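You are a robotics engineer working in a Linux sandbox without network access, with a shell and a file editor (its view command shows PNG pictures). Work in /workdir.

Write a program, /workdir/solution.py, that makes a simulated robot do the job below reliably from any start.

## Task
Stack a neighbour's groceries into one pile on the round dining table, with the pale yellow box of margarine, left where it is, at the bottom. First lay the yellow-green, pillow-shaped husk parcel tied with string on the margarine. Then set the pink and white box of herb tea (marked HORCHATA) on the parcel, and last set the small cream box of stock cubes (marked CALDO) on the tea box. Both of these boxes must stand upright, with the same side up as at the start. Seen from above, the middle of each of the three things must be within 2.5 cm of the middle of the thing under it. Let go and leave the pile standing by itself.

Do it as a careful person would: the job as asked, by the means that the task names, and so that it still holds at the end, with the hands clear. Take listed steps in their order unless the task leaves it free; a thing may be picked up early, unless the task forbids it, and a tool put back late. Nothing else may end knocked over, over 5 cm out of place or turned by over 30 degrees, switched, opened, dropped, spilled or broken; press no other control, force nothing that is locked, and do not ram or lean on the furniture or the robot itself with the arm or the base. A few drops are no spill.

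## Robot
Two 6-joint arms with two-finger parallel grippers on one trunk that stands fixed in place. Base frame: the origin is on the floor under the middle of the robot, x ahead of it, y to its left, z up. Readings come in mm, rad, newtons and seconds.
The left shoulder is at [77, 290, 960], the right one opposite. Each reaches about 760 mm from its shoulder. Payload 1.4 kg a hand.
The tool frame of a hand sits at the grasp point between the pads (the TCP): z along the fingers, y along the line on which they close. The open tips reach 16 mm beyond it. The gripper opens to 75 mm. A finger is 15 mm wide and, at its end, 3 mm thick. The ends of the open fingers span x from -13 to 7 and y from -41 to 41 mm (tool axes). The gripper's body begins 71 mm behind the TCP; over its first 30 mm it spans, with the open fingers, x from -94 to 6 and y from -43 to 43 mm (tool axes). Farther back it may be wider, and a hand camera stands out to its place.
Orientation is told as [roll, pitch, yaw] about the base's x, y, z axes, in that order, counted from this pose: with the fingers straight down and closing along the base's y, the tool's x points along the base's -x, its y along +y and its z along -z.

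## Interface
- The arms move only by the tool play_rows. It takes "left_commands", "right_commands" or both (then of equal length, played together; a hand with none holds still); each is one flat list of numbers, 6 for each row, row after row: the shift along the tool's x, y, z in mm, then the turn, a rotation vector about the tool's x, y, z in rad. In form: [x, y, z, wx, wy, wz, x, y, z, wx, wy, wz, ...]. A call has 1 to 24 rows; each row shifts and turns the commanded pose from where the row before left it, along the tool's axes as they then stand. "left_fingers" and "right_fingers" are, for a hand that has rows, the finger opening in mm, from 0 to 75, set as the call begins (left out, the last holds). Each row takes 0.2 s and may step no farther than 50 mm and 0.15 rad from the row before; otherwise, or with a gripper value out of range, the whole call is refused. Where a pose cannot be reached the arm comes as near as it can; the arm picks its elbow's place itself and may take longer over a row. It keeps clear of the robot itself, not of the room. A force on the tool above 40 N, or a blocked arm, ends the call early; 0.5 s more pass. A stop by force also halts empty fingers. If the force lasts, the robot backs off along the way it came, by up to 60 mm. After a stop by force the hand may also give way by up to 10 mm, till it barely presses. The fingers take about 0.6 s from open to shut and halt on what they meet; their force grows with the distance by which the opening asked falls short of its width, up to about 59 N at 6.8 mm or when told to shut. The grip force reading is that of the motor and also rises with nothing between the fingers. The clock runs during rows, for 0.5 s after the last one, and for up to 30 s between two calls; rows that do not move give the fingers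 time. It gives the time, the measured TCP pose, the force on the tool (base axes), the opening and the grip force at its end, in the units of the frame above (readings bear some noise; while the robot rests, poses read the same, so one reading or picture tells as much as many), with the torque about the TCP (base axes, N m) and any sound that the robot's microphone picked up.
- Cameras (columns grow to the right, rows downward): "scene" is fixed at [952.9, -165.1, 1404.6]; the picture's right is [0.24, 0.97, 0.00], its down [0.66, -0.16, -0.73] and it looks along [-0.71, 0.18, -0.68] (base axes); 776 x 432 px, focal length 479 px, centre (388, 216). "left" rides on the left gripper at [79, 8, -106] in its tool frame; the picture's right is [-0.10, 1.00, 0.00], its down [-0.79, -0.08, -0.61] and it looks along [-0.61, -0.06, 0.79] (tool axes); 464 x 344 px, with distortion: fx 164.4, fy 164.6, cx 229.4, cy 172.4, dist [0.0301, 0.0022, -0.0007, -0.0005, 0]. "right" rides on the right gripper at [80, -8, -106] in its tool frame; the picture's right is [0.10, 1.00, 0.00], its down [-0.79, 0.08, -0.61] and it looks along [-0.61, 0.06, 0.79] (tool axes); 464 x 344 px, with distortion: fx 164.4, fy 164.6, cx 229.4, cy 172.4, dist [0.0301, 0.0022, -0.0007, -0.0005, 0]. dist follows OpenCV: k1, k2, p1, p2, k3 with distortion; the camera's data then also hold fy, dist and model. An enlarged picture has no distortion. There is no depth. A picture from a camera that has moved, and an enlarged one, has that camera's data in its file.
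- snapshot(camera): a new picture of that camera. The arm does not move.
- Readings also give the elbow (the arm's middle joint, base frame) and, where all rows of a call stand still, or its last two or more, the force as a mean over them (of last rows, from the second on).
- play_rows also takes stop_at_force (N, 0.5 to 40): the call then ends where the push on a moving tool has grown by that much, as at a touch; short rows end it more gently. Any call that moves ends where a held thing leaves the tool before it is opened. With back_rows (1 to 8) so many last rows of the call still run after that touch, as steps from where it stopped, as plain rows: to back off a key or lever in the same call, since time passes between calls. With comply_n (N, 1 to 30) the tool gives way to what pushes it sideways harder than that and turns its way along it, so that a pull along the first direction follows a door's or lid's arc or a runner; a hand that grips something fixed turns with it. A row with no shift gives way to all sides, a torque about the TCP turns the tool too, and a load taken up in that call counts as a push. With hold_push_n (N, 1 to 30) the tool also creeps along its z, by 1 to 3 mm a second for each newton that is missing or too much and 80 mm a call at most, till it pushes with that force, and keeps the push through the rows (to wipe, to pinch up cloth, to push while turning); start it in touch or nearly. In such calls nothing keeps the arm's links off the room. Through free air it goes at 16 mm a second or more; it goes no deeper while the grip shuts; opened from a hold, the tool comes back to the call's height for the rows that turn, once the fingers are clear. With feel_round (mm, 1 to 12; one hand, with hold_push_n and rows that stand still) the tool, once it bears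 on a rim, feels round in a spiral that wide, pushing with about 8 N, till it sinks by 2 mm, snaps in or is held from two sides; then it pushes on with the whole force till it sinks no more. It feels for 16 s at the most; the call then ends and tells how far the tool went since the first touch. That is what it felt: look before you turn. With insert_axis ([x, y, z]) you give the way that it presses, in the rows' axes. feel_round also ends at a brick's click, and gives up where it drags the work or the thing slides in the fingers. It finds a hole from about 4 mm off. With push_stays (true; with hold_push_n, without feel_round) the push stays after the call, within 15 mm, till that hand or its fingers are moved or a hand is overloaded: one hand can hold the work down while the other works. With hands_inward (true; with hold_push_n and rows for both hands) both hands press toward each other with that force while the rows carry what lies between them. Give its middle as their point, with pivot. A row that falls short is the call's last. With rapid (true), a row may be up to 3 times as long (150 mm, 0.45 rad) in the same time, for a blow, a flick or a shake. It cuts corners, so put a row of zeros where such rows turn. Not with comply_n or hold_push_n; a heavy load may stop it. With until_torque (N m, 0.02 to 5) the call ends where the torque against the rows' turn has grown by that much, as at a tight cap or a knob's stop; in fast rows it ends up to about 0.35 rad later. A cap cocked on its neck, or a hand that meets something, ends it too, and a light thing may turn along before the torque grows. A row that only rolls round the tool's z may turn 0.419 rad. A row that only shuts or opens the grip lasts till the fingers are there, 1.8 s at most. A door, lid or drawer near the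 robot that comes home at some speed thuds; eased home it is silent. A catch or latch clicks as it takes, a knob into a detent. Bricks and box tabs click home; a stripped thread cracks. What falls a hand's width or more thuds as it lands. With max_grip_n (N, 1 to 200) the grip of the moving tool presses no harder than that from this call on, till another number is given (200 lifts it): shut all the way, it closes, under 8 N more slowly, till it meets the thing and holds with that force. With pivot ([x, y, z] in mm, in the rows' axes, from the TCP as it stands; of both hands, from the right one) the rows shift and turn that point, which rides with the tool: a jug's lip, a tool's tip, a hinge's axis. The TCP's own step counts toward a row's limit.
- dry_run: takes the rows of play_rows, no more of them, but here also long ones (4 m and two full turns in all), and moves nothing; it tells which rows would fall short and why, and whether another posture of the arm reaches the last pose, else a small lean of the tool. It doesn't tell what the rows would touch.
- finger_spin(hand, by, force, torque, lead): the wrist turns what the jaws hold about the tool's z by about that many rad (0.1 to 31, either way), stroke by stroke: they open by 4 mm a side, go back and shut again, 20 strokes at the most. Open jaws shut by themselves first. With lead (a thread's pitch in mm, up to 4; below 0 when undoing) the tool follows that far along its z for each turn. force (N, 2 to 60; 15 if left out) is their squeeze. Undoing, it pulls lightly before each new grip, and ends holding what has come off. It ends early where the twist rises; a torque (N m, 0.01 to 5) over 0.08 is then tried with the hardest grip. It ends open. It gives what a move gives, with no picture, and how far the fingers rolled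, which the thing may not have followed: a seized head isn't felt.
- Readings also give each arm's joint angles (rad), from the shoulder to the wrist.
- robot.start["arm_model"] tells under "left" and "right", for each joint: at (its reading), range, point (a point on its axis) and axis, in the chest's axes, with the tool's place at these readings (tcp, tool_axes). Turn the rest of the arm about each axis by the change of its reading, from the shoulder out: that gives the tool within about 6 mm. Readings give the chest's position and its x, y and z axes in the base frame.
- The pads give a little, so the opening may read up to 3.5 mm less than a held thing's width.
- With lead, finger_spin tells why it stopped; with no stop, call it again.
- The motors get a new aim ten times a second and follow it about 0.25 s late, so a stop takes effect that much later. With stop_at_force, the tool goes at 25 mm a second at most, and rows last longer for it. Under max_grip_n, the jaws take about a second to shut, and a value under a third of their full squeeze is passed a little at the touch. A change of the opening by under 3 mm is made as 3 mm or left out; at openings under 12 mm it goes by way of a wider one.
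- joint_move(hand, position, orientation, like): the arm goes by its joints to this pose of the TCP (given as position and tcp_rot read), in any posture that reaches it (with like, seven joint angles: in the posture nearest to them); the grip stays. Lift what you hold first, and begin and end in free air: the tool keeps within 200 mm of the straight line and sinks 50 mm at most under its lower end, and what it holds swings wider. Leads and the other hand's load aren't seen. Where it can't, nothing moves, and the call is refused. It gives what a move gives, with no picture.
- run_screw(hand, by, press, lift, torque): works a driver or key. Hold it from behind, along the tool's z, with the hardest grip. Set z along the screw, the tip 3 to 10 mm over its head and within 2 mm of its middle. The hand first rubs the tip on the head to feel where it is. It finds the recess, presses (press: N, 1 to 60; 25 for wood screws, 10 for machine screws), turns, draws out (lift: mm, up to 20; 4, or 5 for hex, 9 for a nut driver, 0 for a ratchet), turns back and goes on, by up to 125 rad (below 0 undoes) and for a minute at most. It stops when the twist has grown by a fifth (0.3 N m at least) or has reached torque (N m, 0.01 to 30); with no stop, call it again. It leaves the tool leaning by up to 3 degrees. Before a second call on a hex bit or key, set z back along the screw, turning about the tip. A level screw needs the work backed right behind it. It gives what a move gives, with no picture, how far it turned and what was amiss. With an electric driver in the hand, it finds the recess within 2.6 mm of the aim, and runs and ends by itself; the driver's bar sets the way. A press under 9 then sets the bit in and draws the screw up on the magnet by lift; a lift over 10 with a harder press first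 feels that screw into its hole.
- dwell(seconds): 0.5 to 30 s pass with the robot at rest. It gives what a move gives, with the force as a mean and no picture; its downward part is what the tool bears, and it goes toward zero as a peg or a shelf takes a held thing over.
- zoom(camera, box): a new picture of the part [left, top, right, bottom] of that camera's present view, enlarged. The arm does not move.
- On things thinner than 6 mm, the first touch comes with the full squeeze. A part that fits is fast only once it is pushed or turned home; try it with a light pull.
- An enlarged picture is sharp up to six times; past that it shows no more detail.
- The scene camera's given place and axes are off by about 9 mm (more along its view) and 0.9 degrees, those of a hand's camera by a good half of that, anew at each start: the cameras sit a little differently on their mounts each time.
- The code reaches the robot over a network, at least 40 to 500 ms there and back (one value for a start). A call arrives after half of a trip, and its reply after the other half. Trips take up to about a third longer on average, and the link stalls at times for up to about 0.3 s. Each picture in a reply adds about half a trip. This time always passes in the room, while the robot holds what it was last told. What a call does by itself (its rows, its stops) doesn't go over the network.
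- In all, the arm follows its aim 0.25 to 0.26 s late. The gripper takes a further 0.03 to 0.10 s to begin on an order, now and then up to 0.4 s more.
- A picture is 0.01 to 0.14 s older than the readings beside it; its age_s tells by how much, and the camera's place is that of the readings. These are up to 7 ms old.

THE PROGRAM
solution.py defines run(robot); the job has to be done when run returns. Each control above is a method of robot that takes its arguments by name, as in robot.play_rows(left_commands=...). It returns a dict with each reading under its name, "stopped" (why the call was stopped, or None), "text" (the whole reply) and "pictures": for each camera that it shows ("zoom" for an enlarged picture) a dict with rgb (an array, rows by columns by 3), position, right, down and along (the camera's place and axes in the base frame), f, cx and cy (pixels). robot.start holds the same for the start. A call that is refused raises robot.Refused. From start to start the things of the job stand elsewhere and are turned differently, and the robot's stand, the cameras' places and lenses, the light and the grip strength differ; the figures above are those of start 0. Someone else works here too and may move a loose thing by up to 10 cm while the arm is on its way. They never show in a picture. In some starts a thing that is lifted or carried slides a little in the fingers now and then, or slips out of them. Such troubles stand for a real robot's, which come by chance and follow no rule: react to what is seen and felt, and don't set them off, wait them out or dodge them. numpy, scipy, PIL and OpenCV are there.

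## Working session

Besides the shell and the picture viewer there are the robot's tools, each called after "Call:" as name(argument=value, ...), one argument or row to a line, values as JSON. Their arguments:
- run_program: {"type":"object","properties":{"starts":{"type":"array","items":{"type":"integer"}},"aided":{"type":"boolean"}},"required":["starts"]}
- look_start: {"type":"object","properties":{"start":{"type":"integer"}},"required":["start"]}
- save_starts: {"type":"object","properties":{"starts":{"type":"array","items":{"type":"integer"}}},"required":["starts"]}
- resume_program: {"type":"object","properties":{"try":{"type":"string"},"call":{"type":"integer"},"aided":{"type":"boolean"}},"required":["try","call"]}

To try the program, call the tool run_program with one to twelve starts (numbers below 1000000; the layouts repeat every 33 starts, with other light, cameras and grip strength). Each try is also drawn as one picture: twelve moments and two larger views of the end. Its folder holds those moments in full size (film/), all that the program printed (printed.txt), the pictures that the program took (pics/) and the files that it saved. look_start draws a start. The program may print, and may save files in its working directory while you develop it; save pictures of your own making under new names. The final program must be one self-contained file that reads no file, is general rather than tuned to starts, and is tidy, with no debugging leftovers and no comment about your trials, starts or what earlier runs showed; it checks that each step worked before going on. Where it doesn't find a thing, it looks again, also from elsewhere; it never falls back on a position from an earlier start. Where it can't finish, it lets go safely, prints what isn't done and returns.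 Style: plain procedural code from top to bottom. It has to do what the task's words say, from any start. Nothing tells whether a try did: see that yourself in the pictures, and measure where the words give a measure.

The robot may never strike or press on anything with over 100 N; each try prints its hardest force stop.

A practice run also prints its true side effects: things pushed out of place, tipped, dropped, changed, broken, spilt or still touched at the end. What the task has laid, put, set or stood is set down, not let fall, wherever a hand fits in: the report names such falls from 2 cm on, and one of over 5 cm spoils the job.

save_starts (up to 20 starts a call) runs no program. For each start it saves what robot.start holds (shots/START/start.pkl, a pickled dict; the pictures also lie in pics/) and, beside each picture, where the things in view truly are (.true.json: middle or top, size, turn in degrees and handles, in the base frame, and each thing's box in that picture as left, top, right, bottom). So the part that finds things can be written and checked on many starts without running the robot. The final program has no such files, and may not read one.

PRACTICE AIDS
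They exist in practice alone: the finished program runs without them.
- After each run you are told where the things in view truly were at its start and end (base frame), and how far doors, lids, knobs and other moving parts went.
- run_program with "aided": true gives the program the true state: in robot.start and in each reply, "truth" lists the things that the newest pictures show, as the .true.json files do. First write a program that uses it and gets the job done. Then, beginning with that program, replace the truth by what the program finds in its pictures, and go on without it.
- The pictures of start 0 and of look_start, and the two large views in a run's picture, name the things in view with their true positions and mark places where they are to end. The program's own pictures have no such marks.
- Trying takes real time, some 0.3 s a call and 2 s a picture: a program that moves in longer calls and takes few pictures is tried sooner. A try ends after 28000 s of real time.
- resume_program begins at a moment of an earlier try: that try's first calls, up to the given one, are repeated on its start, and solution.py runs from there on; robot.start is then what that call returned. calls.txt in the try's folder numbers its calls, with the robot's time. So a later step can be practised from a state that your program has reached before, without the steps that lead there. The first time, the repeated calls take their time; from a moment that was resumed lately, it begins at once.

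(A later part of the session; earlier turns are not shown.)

View /workdir/dev/ov0.png

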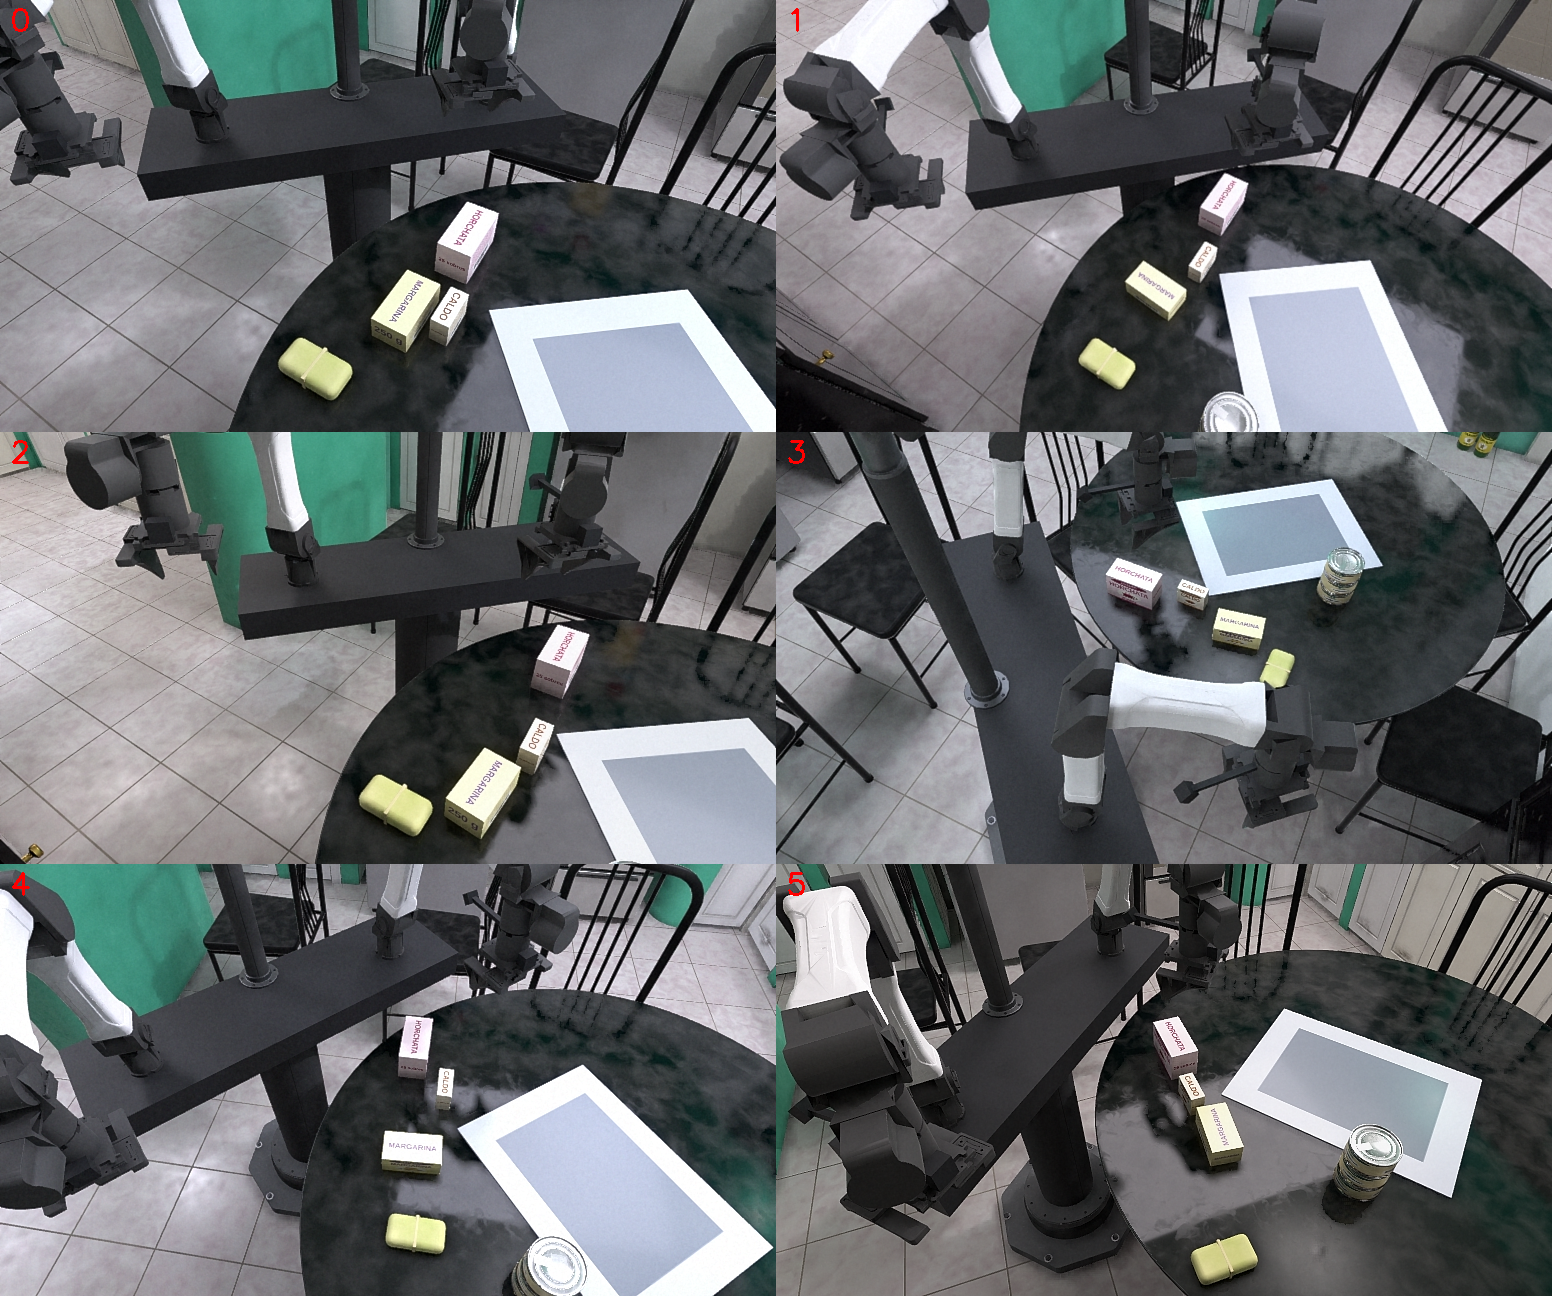

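View /workdir/dev/ov1.png

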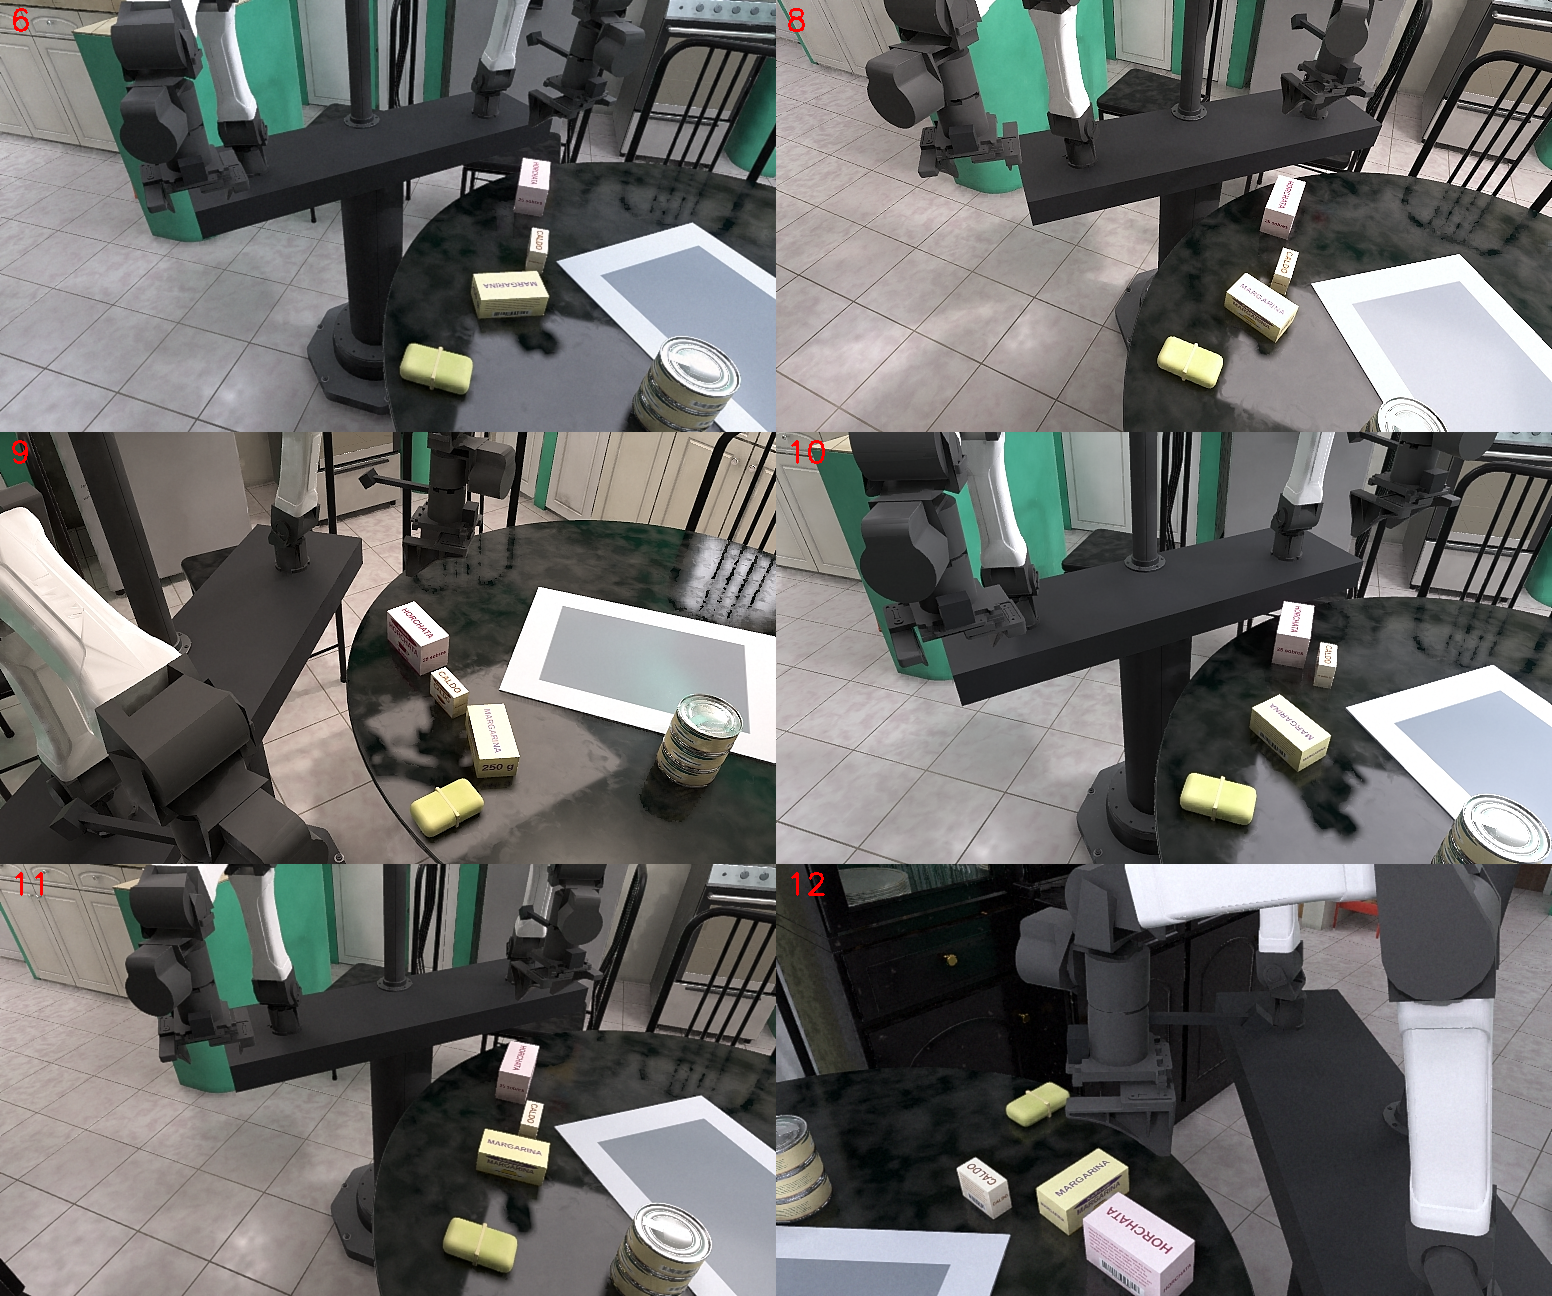

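View /workdir/dev/ov2.png

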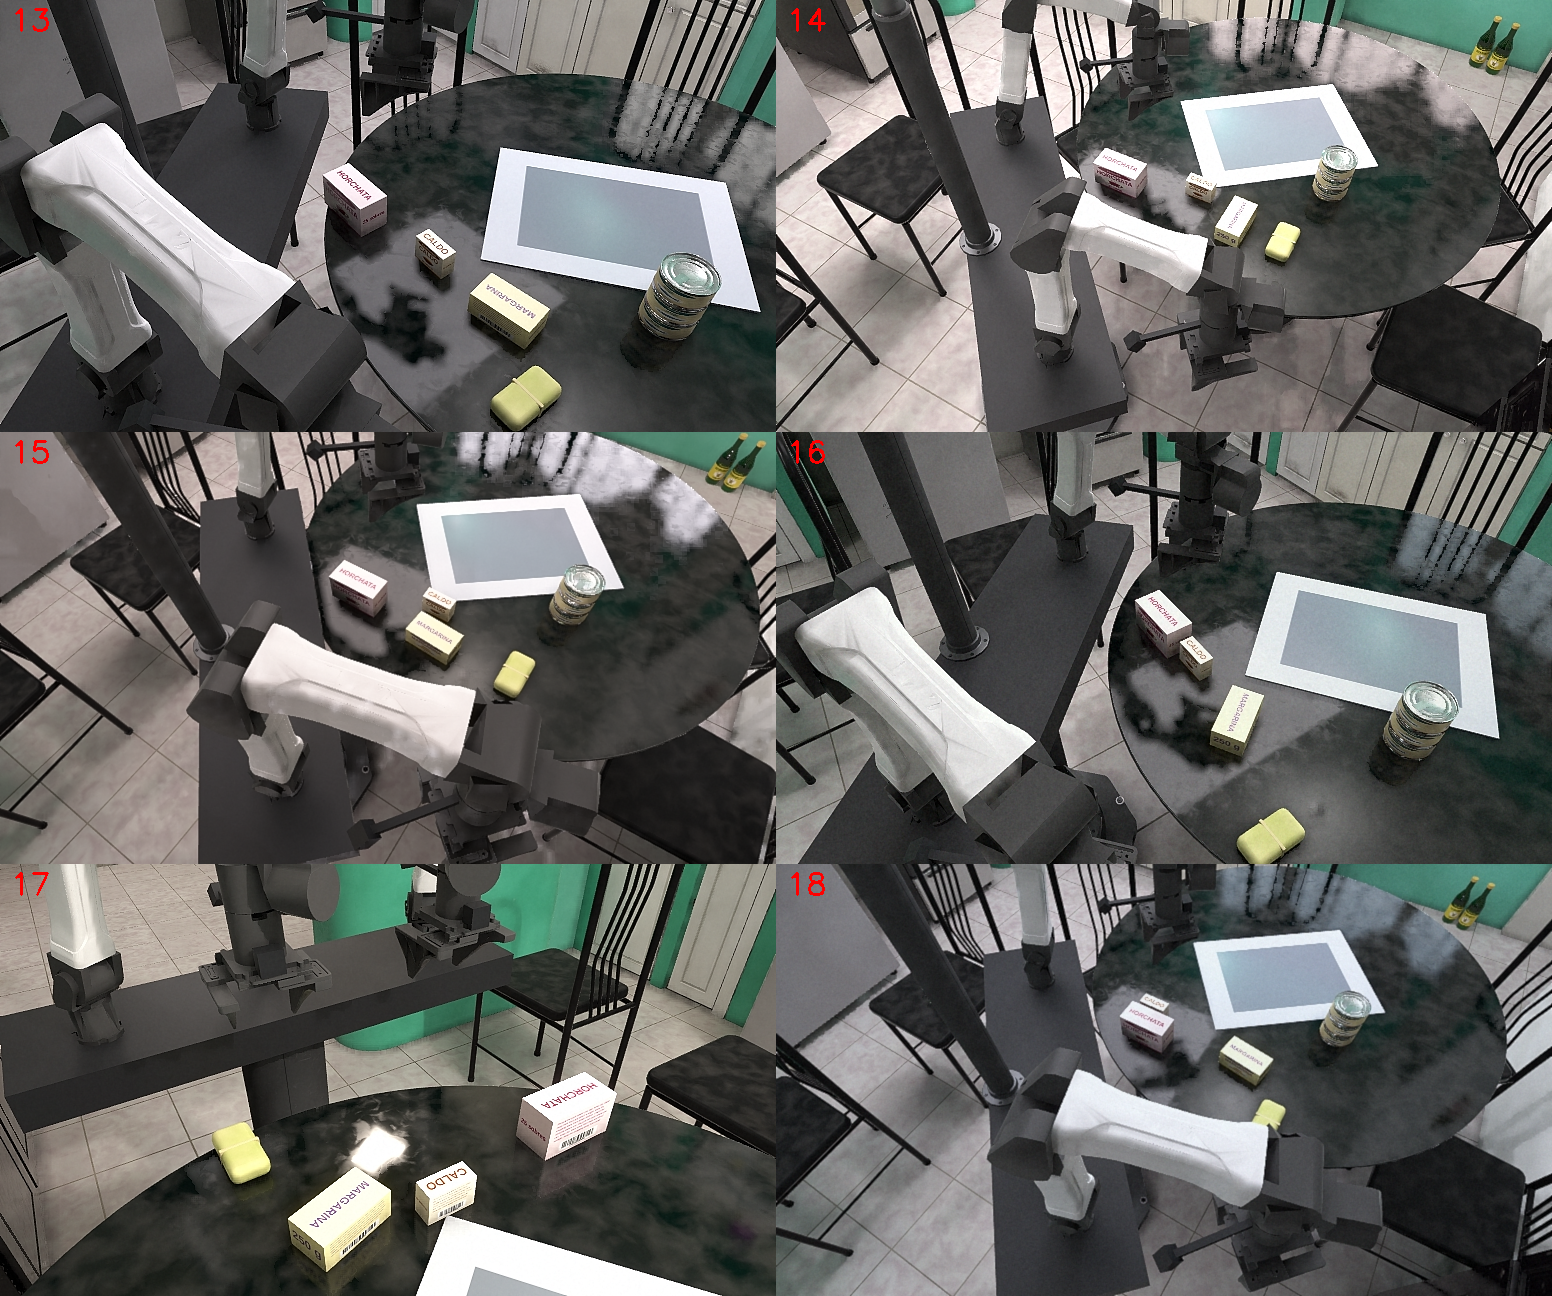

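View /workdir/dev/ov3.png

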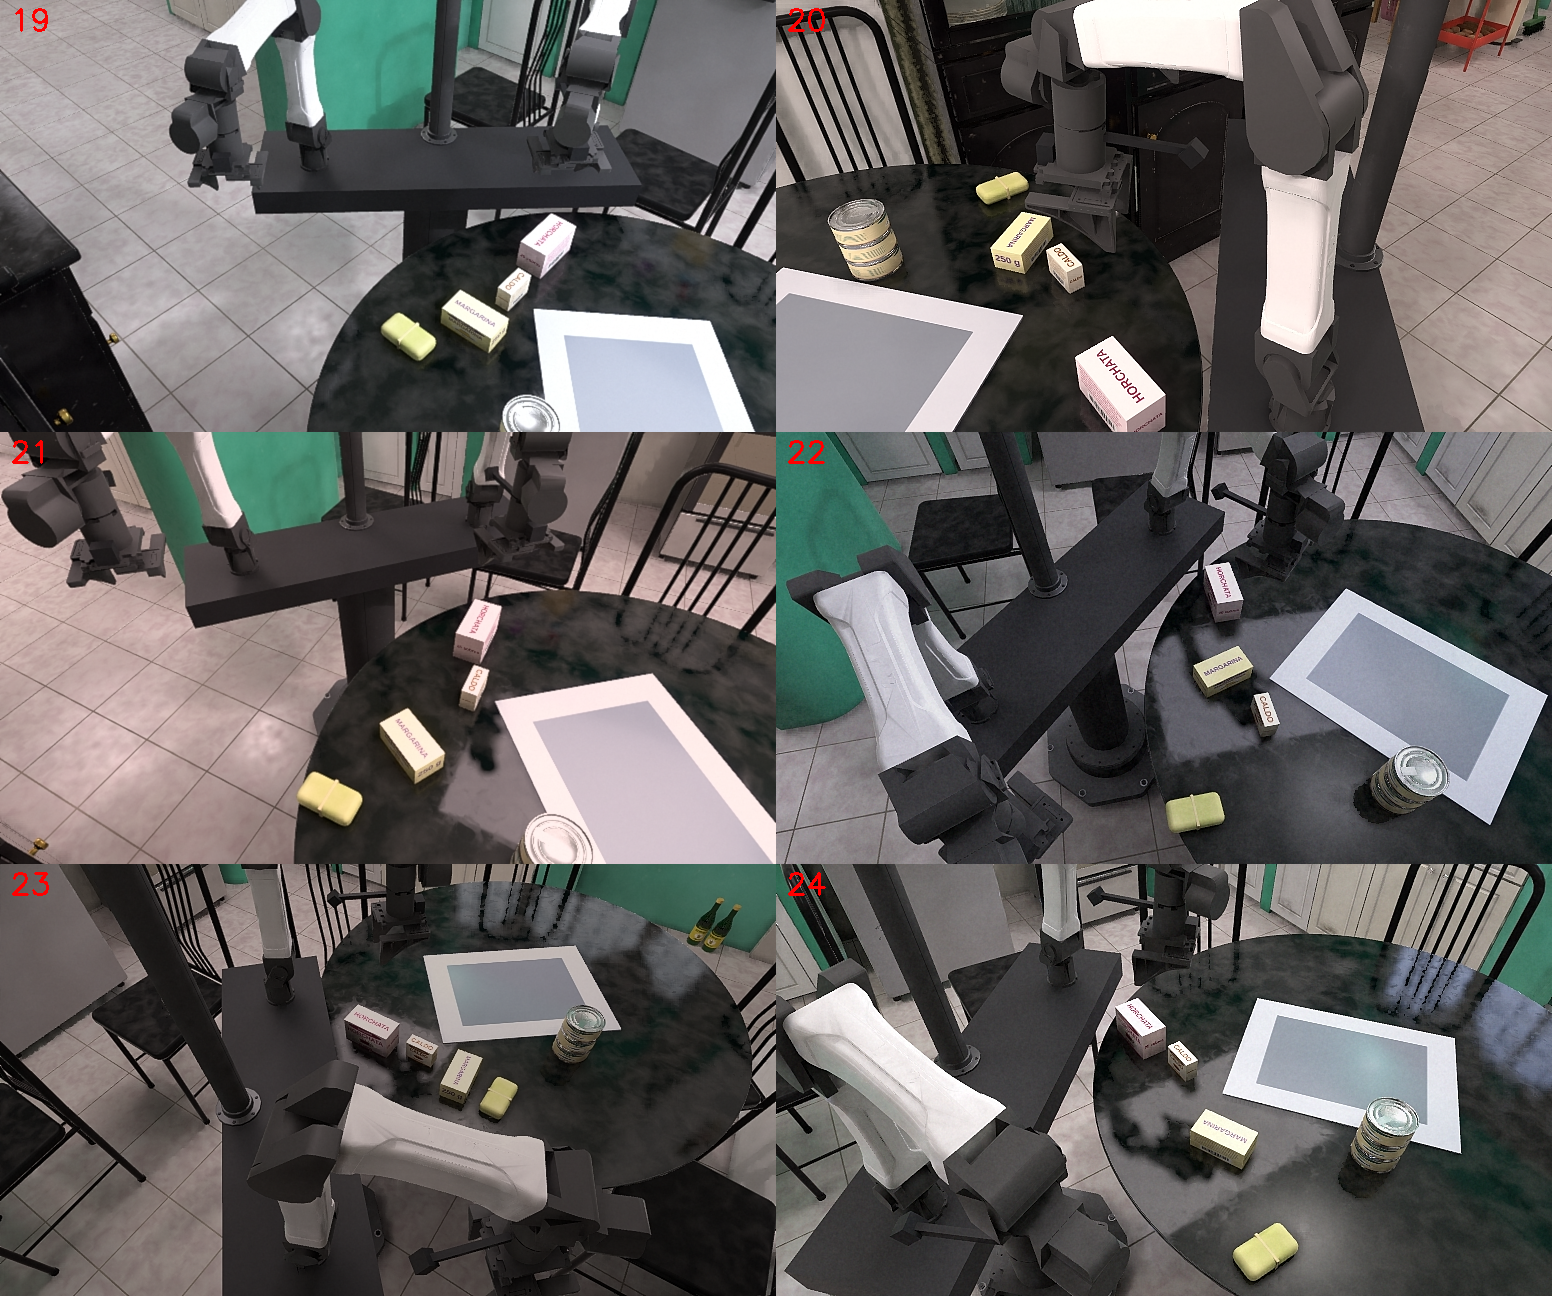

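View /workdir/dev/ov4.png

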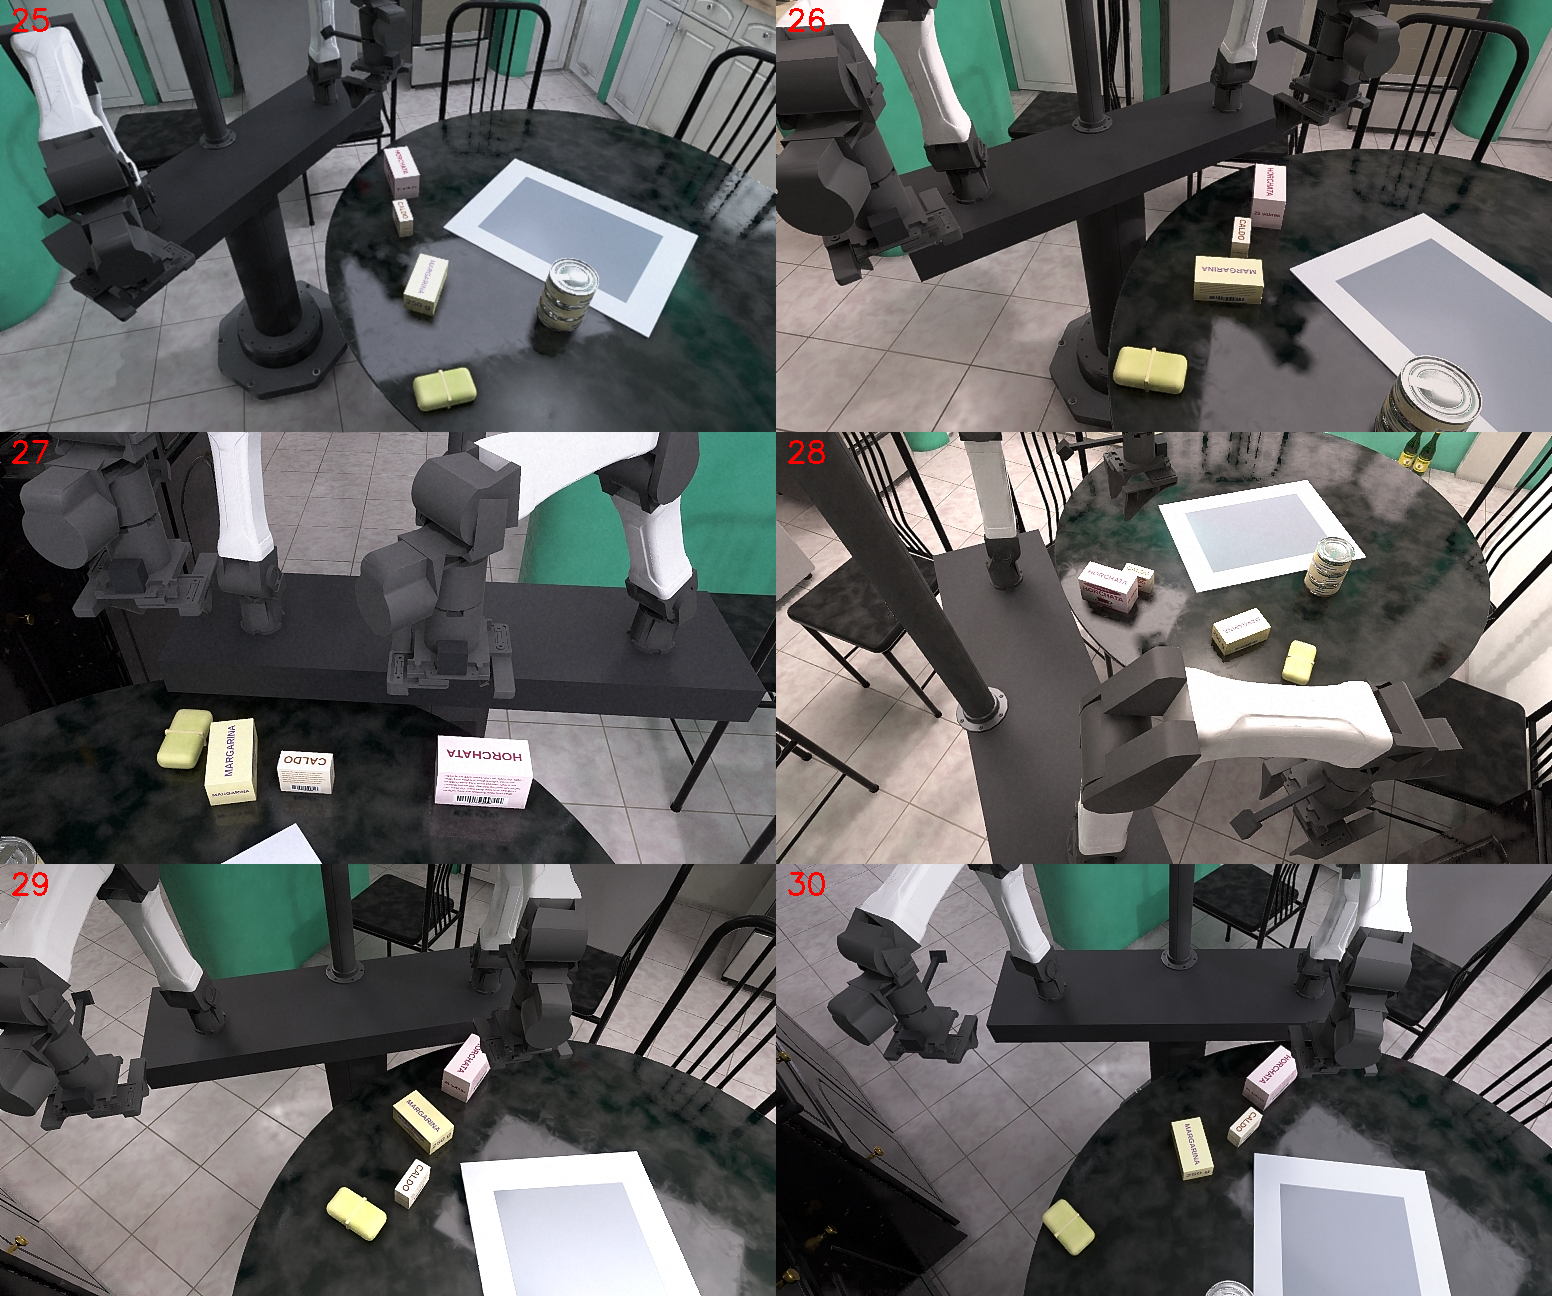

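```bash
cd /workdir
cat > solution.py <<'E'
import numpy as np, pickle, time, os
from scipy.spatial.transform import Rotation as Rot
R0=np.diag([-1.,1,-1])
def pose(r,h): return np.array(r[h+'_position']), Rot.from_euler('xyz',r[h+'_tcp_rot']).as_matrix()@R0
def rows(p0,Ra,p1,Rb,n):
    out=[];R=Ra.copy();rv=Rot.from_matrix(Ra.T@Rb).as_rotvec()/n
    for i in range(n):
        out+=list(R.T@(p1-p0)/n)+list(rv);R=R@Rot.from_rotvec(rv).as_matrix()
    return [float(x) for x in out]
def tool(az,tilt): return Rot.from_euler('ZY',[np.radians(az),-np.radians(tilt)]).as_matrix()@R0
def run(robot):
    log=[robot.start]
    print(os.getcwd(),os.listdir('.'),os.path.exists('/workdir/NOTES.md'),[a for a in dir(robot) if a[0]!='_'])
    print(robot.start.get('truth'))
    p,R=pose(robot.start,'right')
    T={t['name']:t for t in robot.start['truth']} if isinstance(robot.start['truth'],list) else None
    c=np.array([576.,-172,774])
    def go(p1,R1,n,**k):
        nonlocal p,R
        t=time.time()
        r=robot.play_rows(right_commands=rows(p,R,p1,R1,n),**k);p,R=p1,R1
        q,Q=pose(r,'right');log.append(r)
        print('cmd',p1.round(1),'err',(q-p1).round(1),np.degrees(Rot.from_matrix(Q@R1.T).as_rotvec()).round(2),r['right_ft_force'],r['stopped'],list(r['pictures']),round(time.time()-t,2),r['clock'])
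        return r
    Rg=tool(45,35)
    r=go(c-Rg[:,2]*150,Rg,14);print(r['text'])
    r=go(p,R,1)
    r=go(p,R,1)
    r=go(c-Rg[:,2]*100,Rg,4)
    r=go(c-Rg[:,2]*60,Rg,4)
    r=robot.zoom(camera='right',box=[120,60,340,250]);log.append(r);print(r['text']);print({k:(v if k!='rgb' else v.shape) for k,v in r['pictures']['zoom'].items()})
    r=robot.zoom(camera='scene',box=[260,180,520,420]);log.append(r);print({k:(v if k!='rgb' else v.shape) for k,v in r['pictures']['zoom'].items()})
    r=robot.snapshot(camera='right');log.append(r);print(r['text'])
    r=robot.dry_run(right_commands=rows(p,R,p+[200,0,0],R,4));print(r)
    r=robot.dwell(seconds=1);print(r['text'])
    pickle.dump(log,open('log.pkl','wb'))
E
```

```text
(no output)
```

Call:
run_program(
  starts=[0],
  aided=true,
)

```text
start 0: the program ran to its end; ended at 12 s after 10 calls; force stops 0; side effects: none; picture: runs/003_start0/film.png
truly, at the start (base frame, mm): humita in its husk middle [576.0, -172.0, 774.0], turned -45.0 degrees; box of margarine middle [516.0, -21.0, 782.0], turned -45.0 degrees; box of herb tea middle [412.0, 117.0, 795.0], turned -45.0 degrees; box of stock cubes middle [545.0, 38.0, 785.0], turned -45.0 degrees
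truly, at the end (base frame, mm): humita in its husk middle [576.0, -172.0, 774.0], turned -45.0 degrees; box of margarine middle [516.0, -21.0, 782.0], turned -45.0 degrees; box of herb tea middle [412.0, 117.0, 795.0], turned -45.0 degrees; box of stock cubes middle [545.0, 38.0, 785.0], turned -45.0 degrees; tin of tuna middle [836.0, 23.0, 817.0], turned -26.0 degrees; tin of tuna middle [836.0, 23.0, 779.0], turned -45.0 degrees; tin of tuna middle [836.0, 23.0, 855.0], turned -53.0 degrees
1,  0.7195, -0.2984]), 'f': 305.0, 'cx': 230.7, 'cy': 205.0, 'age_s': 0.133, 'rgb': (348, 464, 3)}
{'position': array([ 952.9, -165.1, 1404.6]), 'right': array([0.2404, 0.9707, 0.    ]), 'down': array([ 0.6587, -0.1632, -0.7345]), 'along': array([-0.713 ,  0.1766, -0.6786]), 'f': 862.4, 'cx': 384.4, 'cy': 64.8, 'age_s': 0.119, 'rgb': (432, 776, 3)}
taken
{'stopped': None, 'text': 'right hand would fall short: row 3, 4 (row 3: the arm is stretched; short by 41.0 mm and 0.0 rad; no clear posture reaches the last pose from here)', 'right hand would fall short': 'row 3, 4 (row 3: the arm is stretched; short by 41.0 mm and 0.0 rad; no clear posture reaches the last pose from here)', 'truth': [{'name': 'humita in its husk', 'centre': [576.0, -172.0, 774.0], 'size': [55.0, 100.0, 28.0], 'yaw': -45.0, 'tilt': 0, 'foot_top_z': [760.0, 788.0]}, {'name': 'box of margarine', 'centre': [516.0, -21.0, 782.0], 'size': [110.0, 60.0, 45.0], 'yaw': -45.0, 'tilt': 0, 'foot_top_z': [760.0, 805.0]}, {'name': 'box of herb tea', 'centre': [412.0, 117.0, 795.0], 'size': [120.0, 60.0, 70.0], 'yaw': -45.0, 'tilt': 0, 'foot_top_z': [760.0, 830.0]}, {'name': 'box of stock cubes', 'centre': [545.0, 38.0, 785.0], 'size': [70.0, 30.0, 50.0], 'yaw': -45.0, 'tilt': 0, 'foot_top_z': [760.0, 810.0]}, {'name': 'tin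 of tuna', 'centre': [836.0, 23.0, 817.0], 'size': [84.0, 84.0, 38.0], 'yaw': -26.0, 'tilt': 0, 'foot_top_z': [798.0, 836.0]}, {'name': 'tin of tuna', 'centre': [836.0, 23.0, 855.0], 'size': [84.0, 84.0, 38.0], 'yaw': -53.0, 'tilt': 0, 'foot_top_z': [836.0, 874.0]}, {'name': 'tin of tuna', 'centre': [836.0, 23.0, 779.0], 'size': [84.0, 84.0, 38.0], 'yaw': -45.0, 'tilt': 0, 'foot_top_z': [760.0, 798.0]}], 'pictures': {}}
clock: 11.8
left_position: [304.9, 133.2, 1000.7]
left_tcp_rot: [-0.009, 0.0, -0.004]
left_ft_force: [0.6, -0.7, -0.5]
left_mean force: [-0.11, -0.1, 0.08]
left_moment: [-0.03, -0.03, -0.02]
left_gripper_width: 75.0
left_finger_force: 0.2
left_joint angles: [0.52, 0.236, 0.0, 1.478, 1.424, 1.564, 0.517]
left_elbow: [131.1, 259.1, 1217.0]
right_position: [549.3, -197.3, 825.5]
right_tcp_rot: [0.004, -0.613, 0.787]
right_ft_force: [-5.6, -2.3, 0.8]
right_mean force: [-5.21, -1.15, 0.74]
right_moment: [0.03, 0.05, 0.05]
right_gripper_width: 75.0
right_finger_force: 0.0
right_joint angles: [0.133, 0.696, 0.0, 1.571, 0.37, 1.21, -0.562]
right_elbow: [247.9, -275.0, 1162.8]
chest position: [0.0, -0.2, 959.9]
chest axes: [[1.0, 0.0, 0.0], [0.0, 1.0, 0.0], [0.0, 0.0, 1.0]]
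```

```bash
cd /workdir; ls -R runs/003_start0 | head -60; cut -c1-400 runs/003_start0/printed.txt | grep -v '^left_\|^chest' | head -50; cat runs/003_start0/calls.txt | cut -c1-200
```

```text
runs/003_start0:
calls.txt
film
film.png
log.pkl
pics
printed.txt
solution.py

runs/003_start0/film:
00_0s.png
01_0s.png
02_5s.png
03_5s.png
04_5s.png
05_5s.png
06_12s.png
07_12s.png
08_12s.png
09_12s.png
10_12s.png
11_12s.png

runs/003_start0/pics:
000_left.json
000_left.png
000_right.json
000_right.png
000_scene.json
000_scene.png
007_zoom.json
007_zoom.png
008_zoom.json
008_zoom.png
009_right.json
009_right.png
/workdir/runs/003_start0 ['.link', 'solution.py', 'printed.txt', 'pics'] True ['Refused', 'start']
[{'name': 'humita in its husk', 'centre': [576.0, -172.0, 774.0], 'size': [55.0, 100.0, 28.0], 'yaw': -45.0, 'tilt': 0, 'foot_top_z': [760.0, 788.0]}, {'name': 'box of margarine', 'centre': [516.0, -21.0, 782.0], 'size': [110.0, 60.0, 45.0], 'yaw': -45.0, 'tilt': 0, 'foot_top_z': [760.0, 805.0]}, {'name': 'box of herb tea', 'centre': [412.0, 117.0, 795.0], 'size': [120.0, 60.0, 70.0], 'yaw': -45.0
cmd [ 515.2 -232.8  896.9] err [-3.7 -3.2  1.7] [-0.4   0.07 -0.64] [-7.6, -1.0, 0.1] None [] 5.4 3.5
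clock: 3.5
right_position: [511.5, -236.0, 898.6]
right_tcp_rot: [-0.005, -0.605, 0.777]
right_ft_force: [-7.6, -1.0, 0.1]
right_moment: [-0.03, 0.07, -0.05]
right_gripper_width: 75.0
right_finger_force: 0.0
right_joint angles: [0.058, 0.447, 0.0, 1.656, 0.557, 1.189, -0.625]
right_elbow: [193.9, -292.1, 1197.9]
right joints allow a turn about the tool's z of: [2.793, -1.396]
cmd [ 515.2 -232.8  896.9] err [-3.7 -3.2  1.8] [-0.36  0.03 -0.59] [-3.2, -0.3, -0.6] None [] 2.35 4.4
cmd [ 515.2 -232.8  896.9] err [-3.6 -3.2  1.8] [-0.36  0.03 -0.59] [-4.2, -0.7, 0.3] None [] 2.35 5.4
cmd [ 535.4 -212.6  855.9] err [-4.  -1.   1.5] [0.17 0.16 0.26] [-5.5, -1.1, 0.3] None [] 4.2 7.0
cmd [ 551.7 -196.3  823.1] err [-3.9 -1.2  2.7] [0.17 0.16 0.26] [-5.9, -0.8, 0.5] None [] 4.01 8.6
1.86 times; it has an f, cx and cy of its own
{'position': array([ 465.5, -292.7,  866.7]), 'right': array([-0.7634,  0.644 , -0.0515]), 'down': array([0.155 , 0.2601, 0.9531]), 'along': array([ 0.6271,  0.7195, -0.2984]), 'f': 305.0, 'cx': 230.7, 'cy': 205.0, 'age_s': 0.133, 'rgb': (348, 464, 3)}
{'position': array([ 952.9, -165.1, 1404.6]), 'right': array([0.2404, 0.9707, 0.    ]), 'down': array([ 0.6587, -0.1632, -0.7345]), 'along': array([-0.713 ,  0.1766, -0.6786]), 'f': 862.4, 'cx': 384.4, 'cy': 64.8, 'age_s': 0.119, 'rgb': (432, 776, 3)}
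taken
{'stopped': None, 'text': 'right hand would fall short: row 3, 4 (row 3: the arm is stretched; short by 41.0 mm and 0.0 rad; no clear posture reaches the last pose from here)', 'right hand would fall short': 'row 3, 4 (row 3: the arm is stretched; short by 41.0 mm and 0.0 rad; no clear posture reaches the last pose from here)', 'truth': [{'name': 'humita in its husk', 'centre': [576.0, -172.0, 774
clock: 11.8
right_position: [549.3, -197.3, 825.5]
right_tcp_rot: [0.004, -0.613, 0.787]
right_ft_force: [-5.6, -2.3, 0.8]
right_mean force: [-5.21, -1.15, 0.74]
right_moment: [0.03, 0.05, 0.05]
right_gripper_width: 75.0
right_finger_force: 0.0
right_joint angles: [0.133, 0.696, 0.0, 1.571, 0.37, 1.21, -0.562]
right_elbow: [247.9, -275.0, 1162.8]
1 3.5 s play_rows
2 4.4 s play_rows
3 5.4 s play_rows
4 7.0 s play_rows
5 8.6 s play_rows
6 8.8 s zoom
7 9.2 s zoom
8 9.6 s snapshot
9 10.0 s dry_run
10 11.8 s dwell
```

View /workdir/runs/003_start0/film.png

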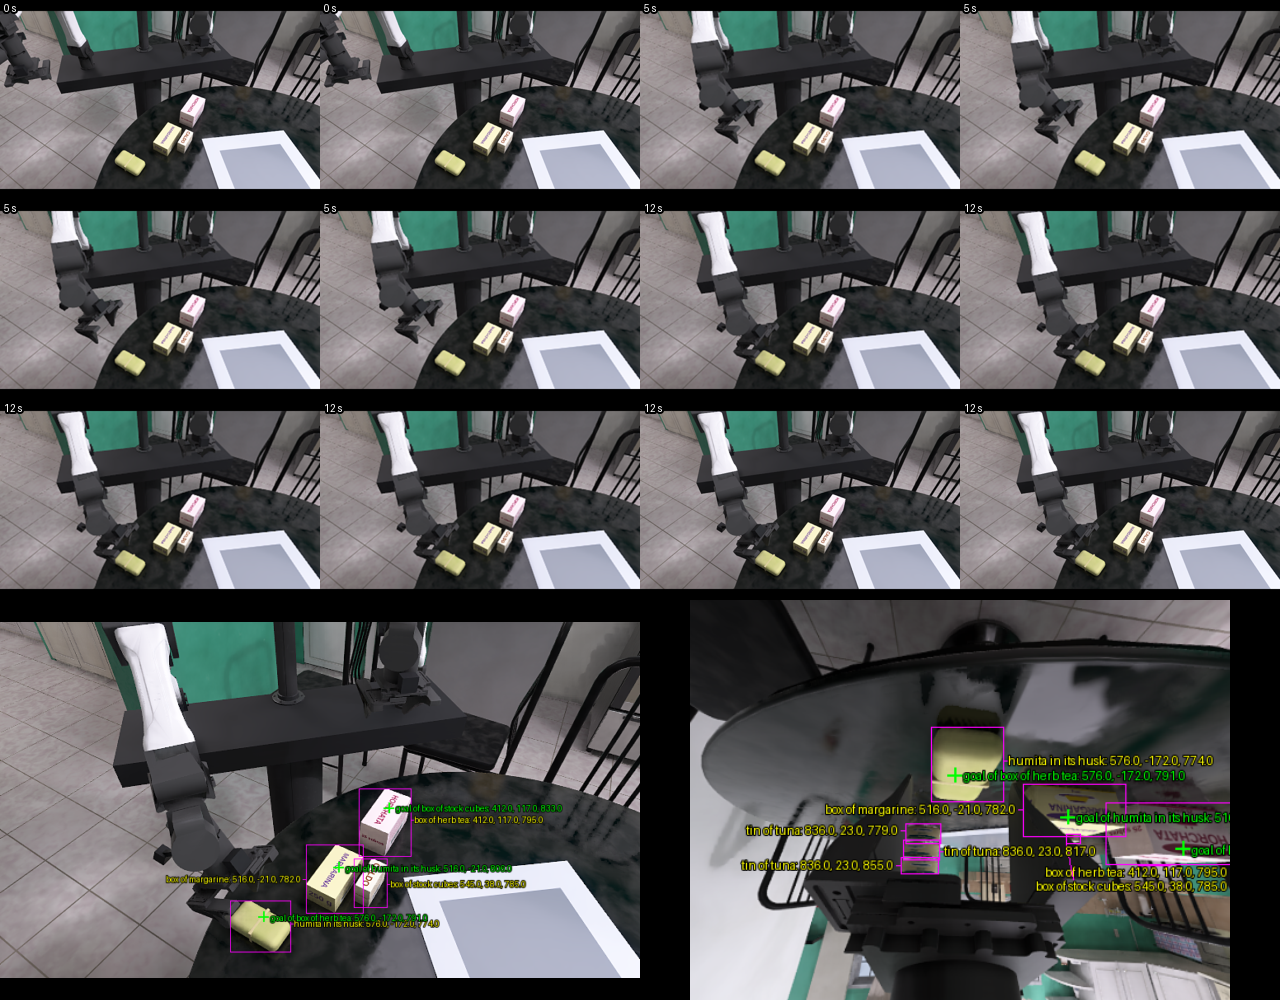

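```bash
cd /workdir/runs/003_start0/pics; cat 009_right.json; echo; cat 007_zoom.json; python3 -c "
import cv2,numpy as np
a=cv2.imread('009_right.png');b=cv2.imread('007_zoom.png');c=cv2.imread('008_zoom.png')
o=np.zeros((688+432,1400,3),np.uint8)
o[:688,:928]=cv2.resize(a,None,fx=2,fy=2,interpolation=cv2.INTER_CUBIC);o[:348,930:930+464]=b;o[688:,:776]=c
cv2.imwrite('/workdir/dev/v.png',o)"
```

```text
{"position": [465.5, -292.7, 866.7], "right": [-0.7634, 0.6439, -0.0516], "down": [0.1549, 0.2601, 0.9531], "along": [0.6271, 0.7196, -0.2983], "f": 164.4, "cx": 229.4, "cy": 172.4, "fy": 164.6, "dist": [0.0301, 0.0022, -0.0007, -0.0005, 0], "model": "radial", "age_s": 0.132}
{"position": [465.5, -292.7, 866.7], "right": [-0.7634, 0.644, -0.0515], "down": [0.155, 0.2601, 0.9531], "along": [0.6271, 0.7195, -0.2984], "f": 305.0, "cx": 230.7, "cy": 205.0, "age_s": 0.133}
```

View /workdir/dev/v.png

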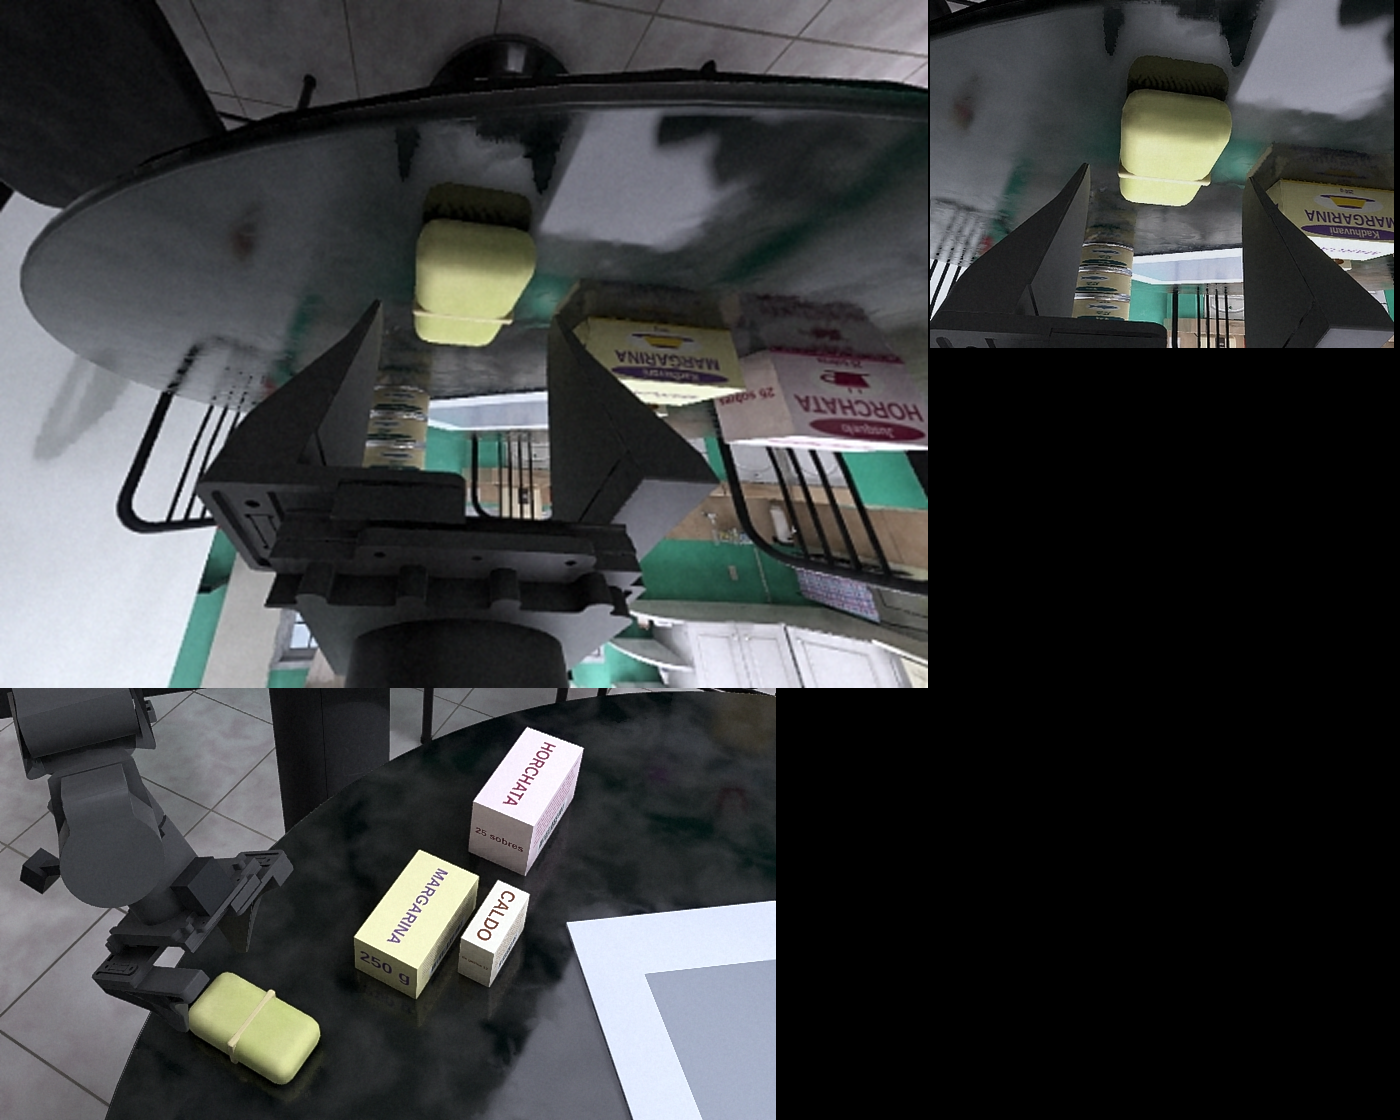

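```bash
cd /workdir; cat > solution.py <<'E'
import numpy as np, pickle, time, os
from scipy.spatial.transform import Rotation as Rot
R0=np.diag([-1.,1,-1])
def pose(r,h): return np.array(r[h+'_position']), Rot.from_euler('xyz',r[h+'_tcp_rot']).as_matrix()@R0
def rows(p0,Ra,p1,Rb,n):
    out=[];R=Ra.copy();rv=Rot.from_matrix(Ra.T@Rb).as_rotvec()/n
    for i in range(n):
        out+=list(R.T@(p1-p0)/n)+list(rv);R=R@Rot.from_rotvec(rv).as_matrix()
    return [float(x) for x in out]
def tool(az,tilt,side=0): return Rot.from_euler('ZYX',[np.radians(az),-np.radians(tilt),np.radians(side)]).as_matrix()@R0
def px(c,P):
    d=P-c['position'];return np.array([c['cx']+c['f']*d@c['right']/(d@c['along']),c['cy']+c['f']*d@c['down']/(d@c['along'])])
def run(robot):
    log=[]
    p,R=pose(robot.start,'right')
    cam=robot.start['pictures']['scene']
    def go(p1,R1,n,**k):
        nonlocal p,R
        t=time.time()
        r=robot.play_rows(right_commands=rows(p,R,p1,R1,n),**k);p,R=p1,R1
        q,Q=pose(r,'right')
        print('cmd',p1.round(1),'err',(q-p1).round(1),np.degrees(Rot.from_matrix(Q@R1.T).as_rotvec()).round(2),r['right_ft_force'],r['stopped'],round(time.time()-t,2),r['clock'])
        u=px(cam,q-Q[:,2]*100-Q[:,0]*20)
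        t=time.time()
        z=robot.zoom(camera='scene',box=[int(u[0]-120),int(u[1]-100),int(u[0]+120),int(u[1]+100)])
        h=robot.snapshot(camera='right');print(time.time()-t)
        log.append((r,z,h))
        return r
    P=np.array([400.,-330,930])
    go(P,tool(0,0),10)
    go(P,tool(0,-40),10)
    go(P,tool(-80,0,-40),14)
    go(P,tool(-80,0,-40),3,right_fingers=40)
    go(P+[50,0,0],tool(15,45),16,right_fingers=75)
    go(P+[50,0,0],tool(15,45),3,right_fingers=0)
    pickle.dump(log,open('log.pkl','wb'))
E
```

```text
(no output)
```

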